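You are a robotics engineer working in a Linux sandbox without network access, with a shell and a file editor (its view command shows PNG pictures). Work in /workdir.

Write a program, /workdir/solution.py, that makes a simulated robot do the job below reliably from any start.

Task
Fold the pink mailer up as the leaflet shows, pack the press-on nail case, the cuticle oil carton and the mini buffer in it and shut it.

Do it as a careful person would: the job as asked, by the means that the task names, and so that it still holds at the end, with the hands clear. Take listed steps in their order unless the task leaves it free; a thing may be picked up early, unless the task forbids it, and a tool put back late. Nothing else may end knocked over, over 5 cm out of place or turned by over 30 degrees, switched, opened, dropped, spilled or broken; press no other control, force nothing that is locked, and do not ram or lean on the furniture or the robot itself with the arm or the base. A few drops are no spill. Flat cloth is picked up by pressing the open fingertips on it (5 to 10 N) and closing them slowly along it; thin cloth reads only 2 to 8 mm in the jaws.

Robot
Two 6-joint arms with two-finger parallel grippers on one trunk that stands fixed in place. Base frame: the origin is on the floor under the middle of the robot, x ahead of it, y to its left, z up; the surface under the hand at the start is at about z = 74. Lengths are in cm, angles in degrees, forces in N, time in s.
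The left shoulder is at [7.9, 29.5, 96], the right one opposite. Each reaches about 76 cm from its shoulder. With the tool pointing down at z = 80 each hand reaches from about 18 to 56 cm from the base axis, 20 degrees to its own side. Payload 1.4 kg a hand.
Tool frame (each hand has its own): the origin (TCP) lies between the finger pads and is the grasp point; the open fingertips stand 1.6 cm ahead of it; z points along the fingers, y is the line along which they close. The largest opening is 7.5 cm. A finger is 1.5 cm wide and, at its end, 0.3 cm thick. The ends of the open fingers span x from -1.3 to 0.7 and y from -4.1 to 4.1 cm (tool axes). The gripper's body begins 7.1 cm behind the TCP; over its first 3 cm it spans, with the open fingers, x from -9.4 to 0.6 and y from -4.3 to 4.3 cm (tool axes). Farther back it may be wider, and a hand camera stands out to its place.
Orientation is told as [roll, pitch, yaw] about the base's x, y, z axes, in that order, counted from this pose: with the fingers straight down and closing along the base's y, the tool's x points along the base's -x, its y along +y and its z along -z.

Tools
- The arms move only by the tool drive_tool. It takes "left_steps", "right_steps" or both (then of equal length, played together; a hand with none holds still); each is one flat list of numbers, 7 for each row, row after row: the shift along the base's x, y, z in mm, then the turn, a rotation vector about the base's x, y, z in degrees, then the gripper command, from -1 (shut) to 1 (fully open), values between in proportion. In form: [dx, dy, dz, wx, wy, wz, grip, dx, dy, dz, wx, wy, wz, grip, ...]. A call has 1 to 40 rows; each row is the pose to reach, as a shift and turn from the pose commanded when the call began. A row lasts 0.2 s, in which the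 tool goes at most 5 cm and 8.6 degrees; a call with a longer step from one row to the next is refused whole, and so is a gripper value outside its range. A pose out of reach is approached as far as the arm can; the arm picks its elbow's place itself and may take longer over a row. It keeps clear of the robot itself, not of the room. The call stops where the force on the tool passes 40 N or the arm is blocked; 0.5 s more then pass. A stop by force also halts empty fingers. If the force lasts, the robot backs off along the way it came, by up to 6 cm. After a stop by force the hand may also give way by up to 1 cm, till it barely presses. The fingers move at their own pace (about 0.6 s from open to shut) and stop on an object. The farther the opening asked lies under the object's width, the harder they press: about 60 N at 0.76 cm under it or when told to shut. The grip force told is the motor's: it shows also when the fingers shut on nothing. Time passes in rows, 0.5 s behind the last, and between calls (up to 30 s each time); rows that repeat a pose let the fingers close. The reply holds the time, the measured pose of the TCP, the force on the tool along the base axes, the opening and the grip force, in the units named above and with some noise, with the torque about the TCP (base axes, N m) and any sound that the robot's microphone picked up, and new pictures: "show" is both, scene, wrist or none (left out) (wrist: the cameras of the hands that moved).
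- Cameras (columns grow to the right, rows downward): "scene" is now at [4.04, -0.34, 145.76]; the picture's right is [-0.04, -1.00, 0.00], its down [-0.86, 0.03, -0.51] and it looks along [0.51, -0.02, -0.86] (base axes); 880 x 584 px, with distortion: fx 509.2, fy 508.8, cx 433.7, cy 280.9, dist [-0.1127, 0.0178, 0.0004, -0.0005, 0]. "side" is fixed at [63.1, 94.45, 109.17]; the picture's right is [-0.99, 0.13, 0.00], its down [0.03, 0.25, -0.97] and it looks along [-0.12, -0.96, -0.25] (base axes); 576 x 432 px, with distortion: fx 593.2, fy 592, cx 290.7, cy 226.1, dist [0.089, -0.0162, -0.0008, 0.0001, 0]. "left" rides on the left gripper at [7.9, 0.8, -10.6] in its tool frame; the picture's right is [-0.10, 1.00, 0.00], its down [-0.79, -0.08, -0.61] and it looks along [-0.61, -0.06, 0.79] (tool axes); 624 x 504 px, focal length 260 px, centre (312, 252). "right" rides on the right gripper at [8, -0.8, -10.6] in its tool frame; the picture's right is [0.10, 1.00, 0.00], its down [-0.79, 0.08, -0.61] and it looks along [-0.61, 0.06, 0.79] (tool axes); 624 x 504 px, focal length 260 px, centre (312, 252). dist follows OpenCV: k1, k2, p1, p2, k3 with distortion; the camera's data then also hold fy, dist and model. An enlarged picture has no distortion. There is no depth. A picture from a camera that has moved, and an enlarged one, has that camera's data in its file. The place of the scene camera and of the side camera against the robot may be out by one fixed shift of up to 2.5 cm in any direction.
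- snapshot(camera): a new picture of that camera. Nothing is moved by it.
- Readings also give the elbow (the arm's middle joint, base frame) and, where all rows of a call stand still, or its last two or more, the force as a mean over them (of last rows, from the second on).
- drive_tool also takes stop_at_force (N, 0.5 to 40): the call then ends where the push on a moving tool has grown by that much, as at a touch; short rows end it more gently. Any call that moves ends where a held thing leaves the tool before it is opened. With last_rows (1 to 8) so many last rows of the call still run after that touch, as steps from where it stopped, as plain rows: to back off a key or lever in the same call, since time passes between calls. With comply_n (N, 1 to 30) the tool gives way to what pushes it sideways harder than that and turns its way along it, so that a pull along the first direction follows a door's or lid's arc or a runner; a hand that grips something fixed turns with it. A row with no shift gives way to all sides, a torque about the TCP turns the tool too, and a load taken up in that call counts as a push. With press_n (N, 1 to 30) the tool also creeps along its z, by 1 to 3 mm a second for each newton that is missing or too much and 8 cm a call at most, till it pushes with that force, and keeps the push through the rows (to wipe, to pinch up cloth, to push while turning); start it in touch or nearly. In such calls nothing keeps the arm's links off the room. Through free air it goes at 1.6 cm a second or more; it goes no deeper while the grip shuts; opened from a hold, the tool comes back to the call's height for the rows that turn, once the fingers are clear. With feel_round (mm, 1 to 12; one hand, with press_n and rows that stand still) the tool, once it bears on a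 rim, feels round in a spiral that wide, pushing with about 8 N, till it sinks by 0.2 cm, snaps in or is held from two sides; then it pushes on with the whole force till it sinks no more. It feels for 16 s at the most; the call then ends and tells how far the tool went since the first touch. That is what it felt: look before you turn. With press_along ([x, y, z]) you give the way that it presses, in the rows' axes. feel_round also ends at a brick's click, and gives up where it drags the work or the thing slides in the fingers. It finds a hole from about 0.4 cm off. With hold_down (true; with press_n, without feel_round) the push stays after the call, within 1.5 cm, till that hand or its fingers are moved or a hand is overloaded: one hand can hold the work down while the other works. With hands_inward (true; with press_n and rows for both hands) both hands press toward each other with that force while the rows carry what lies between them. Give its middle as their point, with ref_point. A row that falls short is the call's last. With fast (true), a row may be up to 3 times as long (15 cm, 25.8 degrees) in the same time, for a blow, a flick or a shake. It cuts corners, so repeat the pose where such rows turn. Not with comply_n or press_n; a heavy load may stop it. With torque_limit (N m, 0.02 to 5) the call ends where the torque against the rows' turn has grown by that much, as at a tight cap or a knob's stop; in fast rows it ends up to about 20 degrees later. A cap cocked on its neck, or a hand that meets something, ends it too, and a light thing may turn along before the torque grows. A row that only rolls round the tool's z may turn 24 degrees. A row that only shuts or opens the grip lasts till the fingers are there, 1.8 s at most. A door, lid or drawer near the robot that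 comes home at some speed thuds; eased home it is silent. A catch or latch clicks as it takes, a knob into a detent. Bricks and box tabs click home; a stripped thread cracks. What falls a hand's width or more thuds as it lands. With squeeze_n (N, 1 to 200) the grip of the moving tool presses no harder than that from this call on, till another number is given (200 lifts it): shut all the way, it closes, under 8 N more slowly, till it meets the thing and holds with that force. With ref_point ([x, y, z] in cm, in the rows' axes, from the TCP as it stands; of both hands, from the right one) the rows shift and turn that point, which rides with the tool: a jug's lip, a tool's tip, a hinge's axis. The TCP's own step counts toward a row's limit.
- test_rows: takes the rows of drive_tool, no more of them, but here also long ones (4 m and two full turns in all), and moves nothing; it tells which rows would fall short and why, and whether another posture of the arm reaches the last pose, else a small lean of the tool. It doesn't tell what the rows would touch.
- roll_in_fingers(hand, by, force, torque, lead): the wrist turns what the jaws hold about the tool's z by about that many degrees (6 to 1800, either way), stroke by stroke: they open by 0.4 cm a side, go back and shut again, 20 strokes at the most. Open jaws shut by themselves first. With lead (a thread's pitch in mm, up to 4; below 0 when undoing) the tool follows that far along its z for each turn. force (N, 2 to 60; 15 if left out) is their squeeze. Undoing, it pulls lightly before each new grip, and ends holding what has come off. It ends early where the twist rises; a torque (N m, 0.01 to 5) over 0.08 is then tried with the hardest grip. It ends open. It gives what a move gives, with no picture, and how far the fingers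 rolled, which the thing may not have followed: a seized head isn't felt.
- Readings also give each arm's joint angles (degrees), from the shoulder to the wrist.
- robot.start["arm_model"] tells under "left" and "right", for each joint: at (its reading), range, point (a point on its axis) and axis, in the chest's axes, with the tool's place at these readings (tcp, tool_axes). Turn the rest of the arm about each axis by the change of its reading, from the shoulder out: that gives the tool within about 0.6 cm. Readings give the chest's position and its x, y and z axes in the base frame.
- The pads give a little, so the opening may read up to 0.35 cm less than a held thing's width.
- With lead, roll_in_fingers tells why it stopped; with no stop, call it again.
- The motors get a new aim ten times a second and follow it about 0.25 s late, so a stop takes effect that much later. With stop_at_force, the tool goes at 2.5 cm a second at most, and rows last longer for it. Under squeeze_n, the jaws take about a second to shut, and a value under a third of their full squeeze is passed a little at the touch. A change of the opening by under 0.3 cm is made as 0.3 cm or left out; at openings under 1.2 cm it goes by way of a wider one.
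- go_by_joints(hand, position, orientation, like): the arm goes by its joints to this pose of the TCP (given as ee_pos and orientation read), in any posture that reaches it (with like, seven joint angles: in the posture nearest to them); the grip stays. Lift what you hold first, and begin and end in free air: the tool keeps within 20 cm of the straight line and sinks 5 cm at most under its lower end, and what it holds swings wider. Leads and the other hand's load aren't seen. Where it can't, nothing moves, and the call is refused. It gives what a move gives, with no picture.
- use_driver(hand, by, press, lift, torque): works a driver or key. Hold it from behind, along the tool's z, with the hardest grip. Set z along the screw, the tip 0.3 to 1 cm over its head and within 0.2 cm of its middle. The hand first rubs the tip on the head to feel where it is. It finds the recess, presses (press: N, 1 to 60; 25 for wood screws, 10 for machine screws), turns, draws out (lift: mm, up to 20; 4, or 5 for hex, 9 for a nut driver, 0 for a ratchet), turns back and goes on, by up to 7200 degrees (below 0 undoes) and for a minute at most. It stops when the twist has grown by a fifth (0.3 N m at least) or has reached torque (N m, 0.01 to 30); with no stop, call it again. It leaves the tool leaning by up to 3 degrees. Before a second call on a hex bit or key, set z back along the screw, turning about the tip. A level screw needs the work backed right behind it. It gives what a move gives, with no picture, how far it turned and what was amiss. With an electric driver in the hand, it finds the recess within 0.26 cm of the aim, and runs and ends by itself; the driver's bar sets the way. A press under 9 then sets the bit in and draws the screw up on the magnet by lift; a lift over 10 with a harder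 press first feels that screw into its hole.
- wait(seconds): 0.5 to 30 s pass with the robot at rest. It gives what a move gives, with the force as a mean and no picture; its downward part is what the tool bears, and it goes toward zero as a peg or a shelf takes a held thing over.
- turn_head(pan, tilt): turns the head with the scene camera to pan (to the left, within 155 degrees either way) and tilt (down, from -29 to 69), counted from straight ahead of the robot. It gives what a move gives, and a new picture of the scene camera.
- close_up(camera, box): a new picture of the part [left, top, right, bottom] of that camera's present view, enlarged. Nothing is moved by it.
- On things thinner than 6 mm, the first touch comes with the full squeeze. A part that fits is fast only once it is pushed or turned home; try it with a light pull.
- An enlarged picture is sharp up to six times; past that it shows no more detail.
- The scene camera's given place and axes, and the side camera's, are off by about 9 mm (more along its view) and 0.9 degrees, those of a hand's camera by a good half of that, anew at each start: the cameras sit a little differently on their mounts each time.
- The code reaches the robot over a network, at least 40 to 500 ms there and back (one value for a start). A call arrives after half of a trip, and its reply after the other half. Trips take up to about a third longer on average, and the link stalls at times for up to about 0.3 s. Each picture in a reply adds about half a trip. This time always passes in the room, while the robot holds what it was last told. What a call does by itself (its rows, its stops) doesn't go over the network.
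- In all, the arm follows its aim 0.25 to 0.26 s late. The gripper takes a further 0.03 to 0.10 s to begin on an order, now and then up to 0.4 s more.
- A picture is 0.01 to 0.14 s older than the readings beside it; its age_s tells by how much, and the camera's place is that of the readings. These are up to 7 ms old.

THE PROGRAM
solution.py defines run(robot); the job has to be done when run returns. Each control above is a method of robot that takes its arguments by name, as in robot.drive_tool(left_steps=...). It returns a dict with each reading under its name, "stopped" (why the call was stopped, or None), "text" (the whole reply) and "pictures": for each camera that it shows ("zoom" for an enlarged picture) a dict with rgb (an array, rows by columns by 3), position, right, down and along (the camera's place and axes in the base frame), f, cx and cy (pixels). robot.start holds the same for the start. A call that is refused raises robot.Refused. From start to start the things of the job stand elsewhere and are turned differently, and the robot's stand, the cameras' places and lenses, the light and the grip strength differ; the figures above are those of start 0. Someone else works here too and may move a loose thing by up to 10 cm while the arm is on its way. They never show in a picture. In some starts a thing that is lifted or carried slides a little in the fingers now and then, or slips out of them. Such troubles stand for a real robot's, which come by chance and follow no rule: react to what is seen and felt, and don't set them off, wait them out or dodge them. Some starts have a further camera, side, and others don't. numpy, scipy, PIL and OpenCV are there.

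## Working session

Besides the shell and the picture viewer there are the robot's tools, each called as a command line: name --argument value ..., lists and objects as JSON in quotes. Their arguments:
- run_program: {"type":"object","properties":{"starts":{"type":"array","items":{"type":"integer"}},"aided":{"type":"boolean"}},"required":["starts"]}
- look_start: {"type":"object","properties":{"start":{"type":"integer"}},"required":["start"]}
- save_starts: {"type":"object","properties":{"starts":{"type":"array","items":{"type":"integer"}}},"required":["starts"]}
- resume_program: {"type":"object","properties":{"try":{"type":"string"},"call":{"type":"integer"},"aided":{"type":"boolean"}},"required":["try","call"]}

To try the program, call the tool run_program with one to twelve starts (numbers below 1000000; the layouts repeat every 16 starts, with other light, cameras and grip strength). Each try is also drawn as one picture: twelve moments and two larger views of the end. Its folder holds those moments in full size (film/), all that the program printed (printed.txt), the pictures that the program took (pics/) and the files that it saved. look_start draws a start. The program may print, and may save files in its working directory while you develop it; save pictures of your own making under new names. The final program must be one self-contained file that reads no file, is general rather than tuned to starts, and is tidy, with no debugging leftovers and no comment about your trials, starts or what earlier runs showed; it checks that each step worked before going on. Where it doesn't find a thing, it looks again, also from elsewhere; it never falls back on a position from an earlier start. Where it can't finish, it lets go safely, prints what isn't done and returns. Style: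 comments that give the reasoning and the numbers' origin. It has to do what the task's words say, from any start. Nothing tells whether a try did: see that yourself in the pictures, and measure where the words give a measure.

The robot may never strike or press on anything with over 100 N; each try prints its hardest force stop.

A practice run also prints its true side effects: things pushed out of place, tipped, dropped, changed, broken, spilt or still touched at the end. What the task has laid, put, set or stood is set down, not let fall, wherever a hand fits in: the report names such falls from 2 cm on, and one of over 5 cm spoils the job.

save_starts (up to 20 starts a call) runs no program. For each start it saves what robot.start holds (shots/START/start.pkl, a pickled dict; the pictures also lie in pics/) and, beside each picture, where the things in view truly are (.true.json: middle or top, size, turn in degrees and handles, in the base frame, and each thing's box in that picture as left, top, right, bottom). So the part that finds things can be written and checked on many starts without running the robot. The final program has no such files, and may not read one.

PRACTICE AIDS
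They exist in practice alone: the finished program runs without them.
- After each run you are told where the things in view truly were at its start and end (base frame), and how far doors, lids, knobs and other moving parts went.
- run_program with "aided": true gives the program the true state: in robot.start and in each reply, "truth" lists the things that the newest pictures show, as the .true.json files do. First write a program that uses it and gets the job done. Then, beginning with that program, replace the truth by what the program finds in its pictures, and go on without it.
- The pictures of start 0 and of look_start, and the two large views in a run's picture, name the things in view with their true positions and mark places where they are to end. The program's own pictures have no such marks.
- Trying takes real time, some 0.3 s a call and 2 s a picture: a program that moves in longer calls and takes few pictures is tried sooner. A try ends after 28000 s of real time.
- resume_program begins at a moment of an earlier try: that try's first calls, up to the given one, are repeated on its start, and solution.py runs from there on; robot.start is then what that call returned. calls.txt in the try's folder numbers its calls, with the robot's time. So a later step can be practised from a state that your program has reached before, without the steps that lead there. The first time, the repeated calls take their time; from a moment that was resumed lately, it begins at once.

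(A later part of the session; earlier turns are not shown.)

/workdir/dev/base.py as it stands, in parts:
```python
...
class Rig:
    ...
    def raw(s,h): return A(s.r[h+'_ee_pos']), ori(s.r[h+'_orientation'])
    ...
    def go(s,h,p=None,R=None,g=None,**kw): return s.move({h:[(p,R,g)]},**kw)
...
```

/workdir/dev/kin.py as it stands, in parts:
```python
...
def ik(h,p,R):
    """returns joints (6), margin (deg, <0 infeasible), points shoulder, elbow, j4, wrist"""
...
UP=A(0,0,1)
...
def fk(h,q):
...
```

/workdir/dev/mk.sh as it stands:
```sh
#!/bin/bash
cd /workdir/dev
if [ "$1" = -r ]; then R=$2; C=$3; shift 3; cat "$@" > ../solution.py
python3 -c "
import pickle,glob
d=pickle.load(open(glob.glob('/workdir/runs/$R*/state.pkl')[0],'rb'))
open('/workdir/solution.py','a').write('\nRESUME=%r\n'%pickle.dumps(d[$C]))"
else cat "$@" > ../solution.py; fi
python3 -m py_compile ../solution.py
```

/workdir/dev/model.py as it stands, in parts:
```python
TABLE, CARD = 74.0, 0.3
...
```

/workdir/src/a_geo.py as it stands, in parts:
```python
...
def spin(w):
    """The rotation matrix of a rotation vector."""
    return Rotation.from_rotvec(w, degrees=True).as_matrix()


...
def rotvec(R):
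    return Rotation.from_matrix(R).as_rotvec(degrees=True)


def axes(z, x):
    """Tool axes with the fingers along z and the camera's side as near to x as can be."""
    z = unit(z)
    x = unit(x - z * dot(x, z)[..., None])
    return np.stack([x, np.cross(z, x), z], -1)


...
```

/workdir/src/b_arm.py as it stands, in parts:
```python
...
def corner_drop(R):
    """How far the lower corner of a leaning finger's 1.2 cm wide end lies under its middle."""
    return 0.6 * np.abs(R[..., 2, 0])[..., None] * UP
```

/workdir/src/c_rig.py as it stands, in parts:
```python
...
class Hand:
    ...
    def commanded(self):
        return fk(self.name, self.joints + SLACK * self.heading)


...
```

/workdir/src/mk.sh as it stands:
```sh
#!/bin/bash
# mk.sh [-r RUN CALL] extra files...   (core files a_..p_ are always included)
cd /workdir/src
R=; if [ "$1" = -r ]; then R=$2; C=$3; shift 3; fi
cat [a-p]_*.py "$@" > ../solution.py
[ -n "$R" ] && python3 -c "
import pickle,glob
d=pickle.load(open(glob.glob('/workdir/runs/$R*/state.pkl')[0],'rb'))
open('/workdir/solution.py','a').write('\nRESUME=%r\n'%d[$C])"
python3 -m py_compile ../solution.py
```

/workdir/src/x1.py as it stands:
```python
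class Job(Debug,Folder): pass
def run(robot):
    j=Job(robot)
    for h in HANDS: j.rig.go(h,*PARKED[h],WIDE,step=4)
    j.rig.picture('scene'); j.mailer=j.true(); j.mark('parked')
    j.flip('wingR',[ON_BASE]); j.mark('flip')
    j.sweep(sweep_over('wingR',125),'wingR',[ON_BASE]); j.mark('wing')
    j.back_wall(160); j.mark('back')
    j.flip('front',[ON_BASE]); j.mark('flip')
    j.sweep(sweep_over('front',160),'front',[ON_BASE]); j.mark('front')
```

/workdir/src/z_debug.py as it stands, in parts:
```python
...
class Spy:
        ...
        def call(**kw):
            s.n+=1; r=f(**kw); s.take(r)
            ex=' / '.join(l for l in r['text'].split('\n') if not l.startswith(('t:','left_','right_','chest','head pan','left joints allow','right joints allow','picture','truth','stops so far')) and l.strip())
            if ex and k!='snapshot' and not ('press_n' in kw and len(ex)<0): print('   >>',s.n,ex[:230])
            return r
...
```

View /workdir/v/m.png

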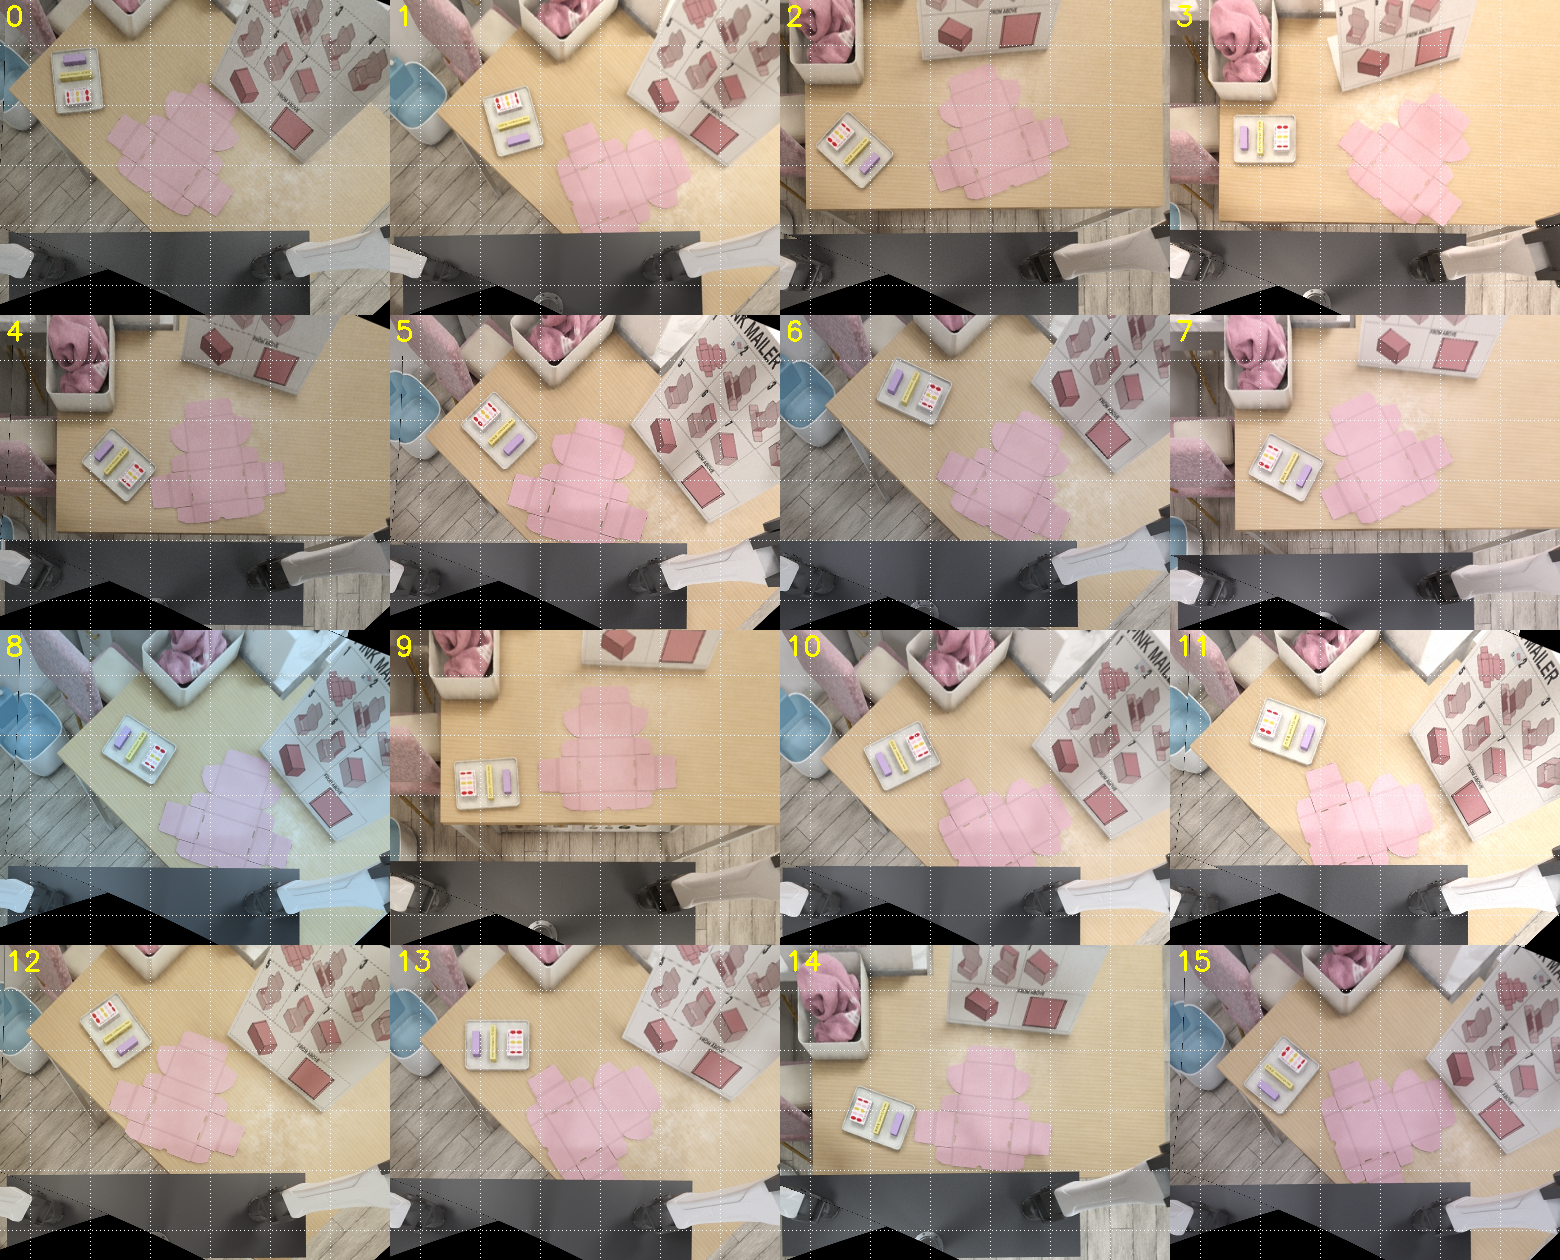

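```bash
cd /workdir/src; ./mk.sh z_debug.py x1.py; wc -l ../solution.py
```

```text
1042 ../solution.py
```

run_program --starts '[3]' --aided true

```text
start 3: the program crashed; ended at 48 s after 23 calls; force stops 0; side effects: nail mailer is still touched; picture: runs/043_start3/film.png
truly, at the start (base frame, cm): pink mailer middle [39.0, -27.4, 74.1], turned -127.0 degrees; press-on nail case middle [49.9, 13.0, 75.2], turned -179.0 degrees; pink mailer inside top [39.3, -27.7, 74.3], turned -127.0 degrees; cuticle oil carton middle [49.8, 20.2, 75.2], turned -179.0 degrees; mini buffer middle [49.7, 25.8, 75.2], turned -179.0 degrees; pink mailer left front ear middle [39.2, -12.4, 74.1], turned to -0.0 degrees (shut 90.0, open 0.0); pink mailer front wall middle [31.8, -21.9, 74.1], turned to 0.0 degrees (shut 90.0, open 0.0); pink mailer left outer wall middle [46.8, -17.1, 74.1], turned to -0.0 degrees (shut 90.0, open 0.0); pink mailer left wall top middle [49.0, -14.3, 74.1], turned to 0.0 degrees (shut 90.0, open 0.0); pink mailer right front ear middle [24.5, -31.6, 74.1], turned to -0.0 degrees (shut 90.0, open 0.0); pink mailer left inner wall middle [51.0, -11.6, 74.1], turned to 0.0 degrees (shut 90.0, open 0.0); pink mailer right outer wall middle [31.1, -37.8, 74.1], turned to -0.0 degrees (shut 90.0, open 0.0); pink mailer left back ear middle [53.4, -23.2, 74.1], turned to 0.0 degrees (shut 90.0, open 0.0); pink mailer back wall middle [46.2, -32.9, 74.1], turned to -0.0 degrees (shut 90.0, open 0.0); pink mailer right wall top middle [29.0, -40.5, 74.1], turned to 0.0 degrees (shut 90.0, open 0.0); pink mailer right inner wall middle [26.9, -43.3, 74.1], turned to 0.0 degrees (shut 90.0, open 0.0)
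truly, at the end (base frame, cm): pink mailer middle [44.6, -34.9, 74.1], turned -127.0 degrees; press-on nail case middle [49.9, 13.0, 75.2], turned -179.0 degrees; pink mailer inside top [45.0, -35.2, 74.3], turned -127.0 degrees; cuticle oil carton middle [49.8, 20.2, 75.2], turned -179.0 degrees; mini buffer middle [49.7, 25.8, 75.2], turned -179.0 degrees; pink mailer left outer wall middle [52.4, -24.5, 74.2], turned to 0.0 degrees (shut 90.0, open 0.0); pink mailer left front ear middle [44.8, -19.9, 74.2], turned to 0.0 degrees (shut 90.0, open 0.0); pink mailer front wall middle [37.4, -29.5, 74.2], turned to 0.0 degrees (shut 90.0, open 0.0); pink mailer right back ear middle [44.5, -50.0, 74.2], turned to 0.0 degrees (shut 90.0, open 0.0); pink mailer right lid wing middle [52.4, -54.6, 74.2], turned to 0.2 degrees (shut 90.0, open 0.0); pink mailer left wall top middle [54.5, -21.7, 74.2], turned to -0.0 degrees (shut 90.0, open 0.0); pink mailer left back ear middle [59.0, -30.6, 74.2], turned to 0.0 degrees (shut 90.0, open 0.0); pink mailer back wall middle [51.9, -40.4, 74.2], turned to 0.0 degrees (shut 90.0, open 0.0); pink mailer left inner wall middle [56.6, -19.0, 74.2], turned to -0.0 degrees (shut 90.0, open 0.0); pink mailer right outer wall middle [36.8, -45.4, 74.2], turned to 0.0 degrees (shut 90.0, open 0.0); pink mailer right wall top middle [34.8, -48.1, 74.2], turned to 0.0 degrees (shut 90.0, open 0.0)
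truly, parts that move: pink mailer left front ear turns from 90 (shut) to 0 (open) degrees: -0 at the start, -0 to -0 on the way, 0 at the end; pink mailer front wall turns from 90 (shut) to 0 (open) degrees: 0 at the start, 0 to 0 on the way, 0 at the end; pink mailer left outer wall turns from 90 (shut) to 0 (open) degrees: -0 at the start, -0 to -0 on the way, 0 at the end; pink mailer left wall top turns from 90 (shut) to 0 (open) degrees: 0 at the start, 0 to 0 on the way, -0 at the end; pink mailer right front ear turns from 90 (shut) to 0 (open) degrees: -0 at the start, -0 to -0 on the way, 0 at the end; pink mailer left inner wall turns from 90 (shut) to 0 (open) degrees: 0 at the start, 0 to 0 on the way, -0 at the end; pink mailer right outer wall turns from 90 (shut) to 0 (open) degrees: -0 at the start, -0 to 0.1 on the way, 0 at the end; pink mailer left back ear turns from 90 (shut) to 0 (open) degrees: 0 at the start, 0 to 0 on the way, 0 at the end
   >> 1 left hand out of reach, approached as far as the arm can: row 7 (row 7: joint 4 at its end (1 is at the shoulder); short by 1.0 cm and 2.0 degrees)
   >> 2 right hand out of reach, approached as far as the arm can: row 13 (row 13: joint 4 at its end (1 is at the shoulder); short by 1.2 cm and 1.0 degrees)
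== MARK 3 parked (6s)
  6 look l q0.99 fix[-0.2 -0.5  0.1][-0. -3. -2.] [ 39.  -27.4]-127 
  10 PLAN room 2.5 right spot[14. 19.] z[-0.3 -0.  -1. ] x[-0. -1.  0.] | hold left spot[-7. -3.] z[ 0.3  0.3 -0.9] x[-0.9  0.5 -0.1]
  11 look r q0.95 fix[-0.5 -1.   0.5][-2. -5. -1.] [ 44.1 -34.7]-130 
  13 look r q0.95 fix[ 0.6 -1.8 -0.3][-3. -5. -2.] [ 44.1 -34.8]-130 
  21 up [ 44.6 -34.9]-127 
  23 look r q0.95 fix[ 0.6 -1.5 -0.6][-2. -5. -1.] wingR~-3 [ 44.6 -34.9]-127 
== MARK 23 flip (78s)
Traceback (most recent call last):
  File "solution.py", line 1039, in run
    j.sweep(sweep_over('wingR',125),'wingR',[ON_BASE]); j.mark('wing')
    ~~~~~~~^^^^^^^^^^^^^^^^^^^^^^^^^^^^^^^^^^^^^^^^^^^
  File "solution.py", line 930, in sweep
    plan = self.prepare([way], holds)
  File "solution.py", line 1029, in prepare
    plan=super().prepare(ways,holds); M=s.mailer
  File "solution.py", line 885, in prepare
    raise Failed('the hands have no room')
<run_path>.Failed: the hands have no room
```

```bash
cd /workdir/runs/043_start3; cut -c1-260 calls.txt | head -30; ls . pics film
```

```text
1 2.1 s drive_tool
2 5.4 s drive_tool
3 5.6 s snapshot
4 15.3 s drive_tool
5 18.0 s drive_tool
6 18.2 s snapshot
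7 19.9 s drive_tool
8 23.6 s drive_tool
9 26.3 s drive_tool
10 32.4 s drive_tool
11 32.6 s snapshot
12 34.4 s drive_tool
13 34.6 s snapshot
14 35.9 s drive_tool
15 38.4 s drive_tool
16 41.5 s drive_tool
17 42.6 s drive_tool
18 43.6 s drive_tool
19 44.5 s drive_tool
20 45.8 s drive_tool
21 46.0 s snapshot
22 47.9 s drive_tool
23 48.1 s snapshot
.:
calls.txt
film
film.png
fit006.jpg
fit011.jpg
fit013.jpg
fit023.jpg
pics
printed.txt
solution.py
state.pkl

film:
00_0s.png
01_5s.png
02_6s.png
03_6s.png
04_15s.png
05_24s.png
06_32s.png
07_38s.png
08_44s.png
09_44s.png
10_46s.png
11_48s.png

pics:
000_left.json
000_left.png
000_right.json
000_right.png
000_scene.json
000_scene.png
000_side.json
000_side.png
004_scene.json
004_scene.png
008_left.json
008_left.png
015_right.json
015_right.png
017_right.json
017_right.png
027_scene.json
027_scene.png
029_right.json
029_right.png
```

View /workdir/runs/043_start3/film.png

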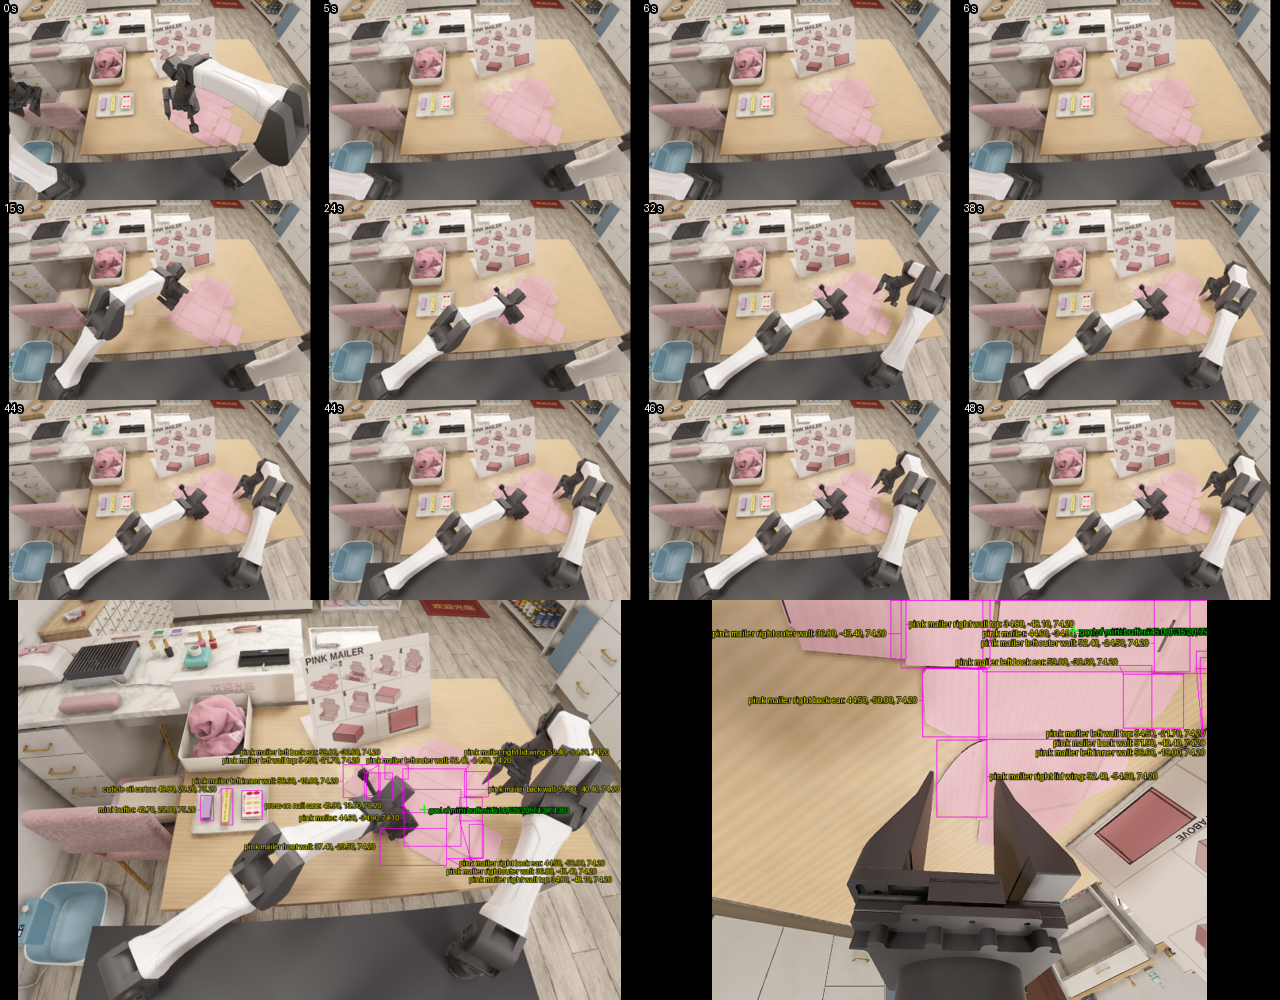

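```bash
cd /workdir/src
cat > x2.py <<'EOF'
class Job(Debug,Folder): pass
def jac(h,q):
    p,R=fk(h,q); P,Q=fk(h,q+np.eye(6)*.1)
    return (P-p)/100/np.radians(.1), rotvec(Q@R.T)/.1, (P+TIP*Q[...,2]-p-TIP*R[:,2])/100/np.radians(.1)
def run(robot):
    j=Job(robot); rig=j.rig; log=[]
    K=vec(80,80,80,20,20,20)
    for h in HANDS: rig.go(h,j.hands[h].aim[0]+UP*-3,None,0)
    rig.go('left',vec(25,45,98))
    h='right'; H=j.hands[h]
    for lean in ((0,0,0),(20,-15,0),(-20,10,0)):
        R=spin(vec(lean))@axes(-UP,vec(-1,0,0)); p=vec(36,-6,TABLE)-R[:,2]*TIP+corner_drop(R)
        rig.go(h,p+4*UP,R,0); rig.go(h,p+.3*UP,R)
        q=H.joints.copy(); last=H.commanded()
        for F in (vec(0,0,-12),vec(0,0,-25),vec(8,0,-25),vec(0,8,-25),vec(0,0,-25),vec(0,0,-12),vec(0,0,0)):
            qc=q+np.degrees(jac(h,q)[2]@F/K); a,Ra=fk(h,qc)
            steps=[float(v) for k in np.linspace(0,1,7)[1:].tolist()+[1,1] for v in (*(10*(a-last[0])*k),*(rotvec(Ra@last[1].T)*k),-1)]
            r=rig.call('drive_tool',right_steps=steps); last=a,Ra
            qm=ik(h,*H.raw)[0]; Jp,Jw,_=jac(h,qm); tau=Jp@H.force+Jw@vec(r['right_ft_torque'])
            log.append((qc-qm,tau)); print(F,H.force,H.raw[0]+TIP*H.raw[1][:,2],rotvec(H.raw[1]@R.T),'dq',qc-qm,'tau',tau)
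        H.heading*=0; H.joints=qc
        rig.go(h,p+4*UP,R)
    D,T=map(np.array,zip(*log))
    for i in range(6):
        k=np.polyfit(np.radians(D[:,i]),-T[:,i],1); print(i,k,np.std(np.polyval(k,np.radians(D[:,i]))+T[:,i]).round(2))
EOF
./mk.sh z_debug.py x2.py
```

```text
(no output)
```

run_program --starts '[3]' --aided true

```text
start 3: the program ran to its end; ended at 67 s after 33 calls; force stops 0; side effects: none; picture: runs/044_start3/film.png
truly, at the start (base frame, cm): pink mailer middle [39.0, -27.4, 74.1], turned -127.0 degrees; press-on nail case middle [49.9, 13.0, 75.2], turned -179.0 degrees; pink mailer inside top [39.3, -27.7, 74.3], turned -127.0 degrees; cuticle oil carton middle [49.8, 20.2, 75.2], turned -179.0 degrees; mini buffer middle [49.7, 25.8, 75.2], turned -179.0 degrees; pink mailer left front ear middle [39.2, -12.4, 74.1], turned to -0.0 degrees (shut 90.0, open 0.0); pink mailer front wall middle [31.8, -21.9, 74.1], turned to 0.0 degrees (shut 90.0, open 0.0); pink mailer left outer wall middle [46.8, -17.1, 74.1], turned to -0.0 degrees (shut 90.0, open 0.0); pink mailer left wall top middle [49.0, -14.3, 74.1], turned to 0.0 degrees (shut 90.0, open 0.0); pink mailer right front ear middle [24.5, -31.6, 74.1], turned to -0.0 degrees (shut 90.0, open 0.0); pink mailer left inner wall middle [51.0, -11.6, 74.1], turned to 0.0 degrees (shut 90.0, open 0.0); pink mailer right outer wall middle [31.1, -37.8, 74.1], turned to -0.0 degrees (shut 90.0, open 0.0); pink mailer left back ear middle [53.4, -23.2, 74.1], turned to 0.0 degrees (shut 90.0, open 0.0); pink mailer back wall middle [46.2, -32.9, 74.1], turned to -0.0 degrees (shut 90.0, open 0.0); pink mailer right wall top middle [29.0, -40.5, 74.1],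 turned to 0.0 degrees (shut 90.0, open 0.0); pink mailer right inner wall middle [26.9, -43.3, 74.1], turned to 0.0 degrees (shut 90.0, open 0.0)
truly, at the end (base frame, cm): pink mailer middle [39.0, -27.4, 74.1], turned -127.0 degrees; press-on nail case middle [49.9, 13.0, 75.2], turned -179.0 degrees; pink mailer inside top [39.3, -27.7, 74.3], turned -127.0 degrees; cuticle oil carton middle [49.8, 20.2, 75.2], turned -179.0 degrees; mini buffer middle [49.7, 25.8, 75.2], turned -179.0 degrees; pink mailer left front ear middle [39.2, -12.4, 74.1], turned to -0.0 degrees (shut 90.0, open 0.0); pink mailer left wall top middle [49.0, -14.3, 74.1], turned to 0.0 degrees (shut 90.0, open 0.0); pink mailer left outer wall middle [46.8, -17.1, 74.1], turned to -0.0 degrees (shut 90.0, open 0.0); pink mailer left inner wall middle [51.0, -11.6, 74.1], turned to 0.0 degrees (shut 90.0, open 0.0); pink mailer front wall middle [31.8, -21.9, 74.1], turned to 0.0 degrees (shut 90.0, open 0.0); pink mailer left back ear middle [53.4, -23.2, 74.1], turned to 0.0 degrees (shut 90.0, open 0.0); cream order tray middle [49.8, 19.0, 74.6], turned -179.0 degrees; pink mailer right front ear middle [24.5, -31.6, 74.1], turned to -0.0 degrees (shut 90.0, open 0.0); pink mailer back wall middle [46.2, -32.9, 74.1], turned to -0.0 degrees (shut 90.0, open 0.0); pink mailer right outer wall middle [31.1, -37.8, 74.1], turned to -0.0 degrees (shut 90.0, open 0.0); pink mailer left lid wing middle [60.0, -29.5, 74.1], turned to 0.0 degrees (shut 90.0, open 0.0)
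truly, parts that move: pink mailer left front ear turns from 90 (shut) to 0 (open) degrees: -0 at the start, -0 to -0 on the way, -0 at the end; pink mailer front wall turns from 90 (shut) to 0 (open) degrees: 0 at the start, 0 to 0 on the way, 0 at the end; pink mailer left outer wall turns from 90 (shut) to 0 (open) degrees: -0 at the start, -0 to -0 on the way, -0 at the end; pink mailer left wall top turns from 90 (shut) to 0 (open) degrees: 0 at the start, 0 to 0 on the way, 0 at the end; pink mailer right front ear turns from 90 (shut) to 0 (open) degrees: -0 at the start, -0 to -0 on the way, -0 at the end; pink mailer left inner wall turns from 90 (shut) to 0 (open) degrees: 0 at the start, 0 to 0 on the way, 0 at the end; pink mailer right outer wall turns from 90 (shut) to 0 (open) degrees: -0 at the start, -0 to -0 on the way, -0 at the end; pink mailer left back ear turns from 90 (shut) to 0 (open) degrees: 0 at the start, 0 to 0 on the way, 0 at the end
-2.2  1.8  0.4 -0.3]
[  0.   0. -25.] [-1.8 -2.5 23.9] [35.5 -6.5 74.1] [-1.1  1.1 -0.3] dq [ 0.1  6.2  2.8 -3.6  1.5 -0.2] tau [-0.4 -8.1 -3.   1.5 -0.4 -0. ]
[  0.   0. -12.] [-2.4 -0.7 12.1] [35.5 -6.4 74.1] [-1.   1.2 -0.4] dq [ 0.1  2.7  1.4 -2.4  0.7 -0.3] tau [ 0.3 -4.  -1.3  0.9 -0.4  0. ]
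[0. 0. 0.] [-2.7 -2.5  0.1] [35.5 -6.3 74.1] [-0.7  1.2 -0.3] dq [ 0.1 -0.5  0.  -1.   0.1 -0.2] tau [-0.1  0.6  1.3  0.8  0.1 -0.1]
[  0.   0. -12.] [0.6 1.3 6.2] [34.8 -6.8 73.3] [-1.8  2.   0.4] dq [-0.2  1.9  0.9  1.7  1.2 -0.1] tau [ 0.3 -2.4 -1.8 -0.6 -0.4  0.1]
[  0.   0. -25.] [-1.5 -2.6 21.3] [34.6 -6.9 73.2] [-1.1  1.9  0.5] dq [ 0.1  5.4  2.1  5.3  3.7 -0.6] tau [-0.4 -6.9 -3.3 -0.7 -0.8  0.1]
[  8.   0. -25.] [-8.9 -2.8 17.2] [34.9 -6.8 73.2] [-0.9  1.8  0. ] dq [-1.1  4.1  0.2  0.6  6.2 -0.9] tau [ 1.3 -4.2  0.2  0.9 -1.4  0. ]
[  0.   8. -25.] [-2.3 -9.5 18.7] [34.5 -6.6 73.3] [-0.7  2.2  0.6] dq [1.6 4.8 1.  2.2 0.9 0.1] tau [-2.  -5.2 -1.   0.4 -0.  -0.2]
[  0.   0. -25.] [-3.6 -3.4 23.6] [34.6 -6.9 73.2] [-1.1  2.1  0.4] dq [ 0.2  5.4  2.3  5.   3.8 -0.6] tau [-0.2 -7.2 -2.8 -0.3 -1.   0.2]
[  0.   0. -12.] [-1.2 -0.1  6.9] [34.7 -6.6 73.2] [-0.6  2.1  0.3] dq [ 0.1  1.9  0.3  2.8  2.3 -0.4] tau [ 0.3 -2.1 -0.9 -0.1 -0.5  0.1]
[0. 0. 0.] [ 0.  -0.2 -4.2] [35.1 -6.4 73.4] [-0.4  1.8  0.2] dq [ 0.1 -1.4 -0.7  0.3  0.7  0. ] tau [-0.1  1.4  0.8  0.2  0.2 -0.1]
[  0.   0. -12.] [ 0.2 -0.9 11. ] [36.2 -6.1 75.3] [-0.3 -0.1 -0.4] dq [ 0.2  3.5  2.2 -5.9 -0.2  0.2] tau [-0.4 -4.1 -1.4  1.2  0.2 -0.1]
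[  0.   0. -25.] [ 5.3  2.7 24.1] [36.1 -6.2 75.1] [-0.4  0.  -0.5] dq [  0.2   6.8   3.  -10.3  -0.3   0.7] tau [ -0.5 -10.4  -5.    1.2   0.3  -0.1]
[  8.   0. -25.] [-3.8  0.3 21.7] [36.4 -6.2 75.1] [-0.2 -0.4 -0.8] dq [ -0.9   5.9   1.7 -14.2   2.3   0.6] tau [ 0.9 -7.8 -2.2  2.8 -0.4 -0.2]
[  0.   8. -25.] [-0.6 -6.6 22.3] [36.1 -5.9 75.2] [-0.  -0.2 -0.4] dq [  1.7   6.3   1.8 -13.3  -3.3   1.6] tau [-2.  -7.8 -1.9  3.1  0.8 -0.4]
[  0.   0. -25.] [-0.4  0.3 24.5] [36.2 -6.1 75.2] [-0.3 -0.3 -0.3] dq [  0.1   7.    2.9 -10.   -0.4   0.7] tau [ 0.1 -9.4 -3.3  2.5  0.1 -0.2]
[  0.   0. -12.] [ 4.6  1.9 13.8] [36.2 -6.1 75.2] [-0.3 -0.4 -0.2] dq [ 0.1  3.7  1.8 -5.5 -0.4  0.3] tau [-0.6 -6.4 -3.5  0.2  0.3  0. ]
[0. 0. 0.] [-0.7 -1.3  4.5] [36.1 -6.1 75.4] [-0.5 -0.2 -0.2] dq [ 0.1  0.7  0.7 -1.7 -0.4 -0.3] tau [-0.2 -1.6 -0.4  0.6  0.1 -0.1]
0 [70.7  0.1] 0.25
1 [73.5  0. ] 0.71
2 [80.6 -0.3] 0.67
3 [ 9.8 -0.5] 0.5
4 [13.7 -0. ] 0.16
5 [11.2  0.1] 0.08
```

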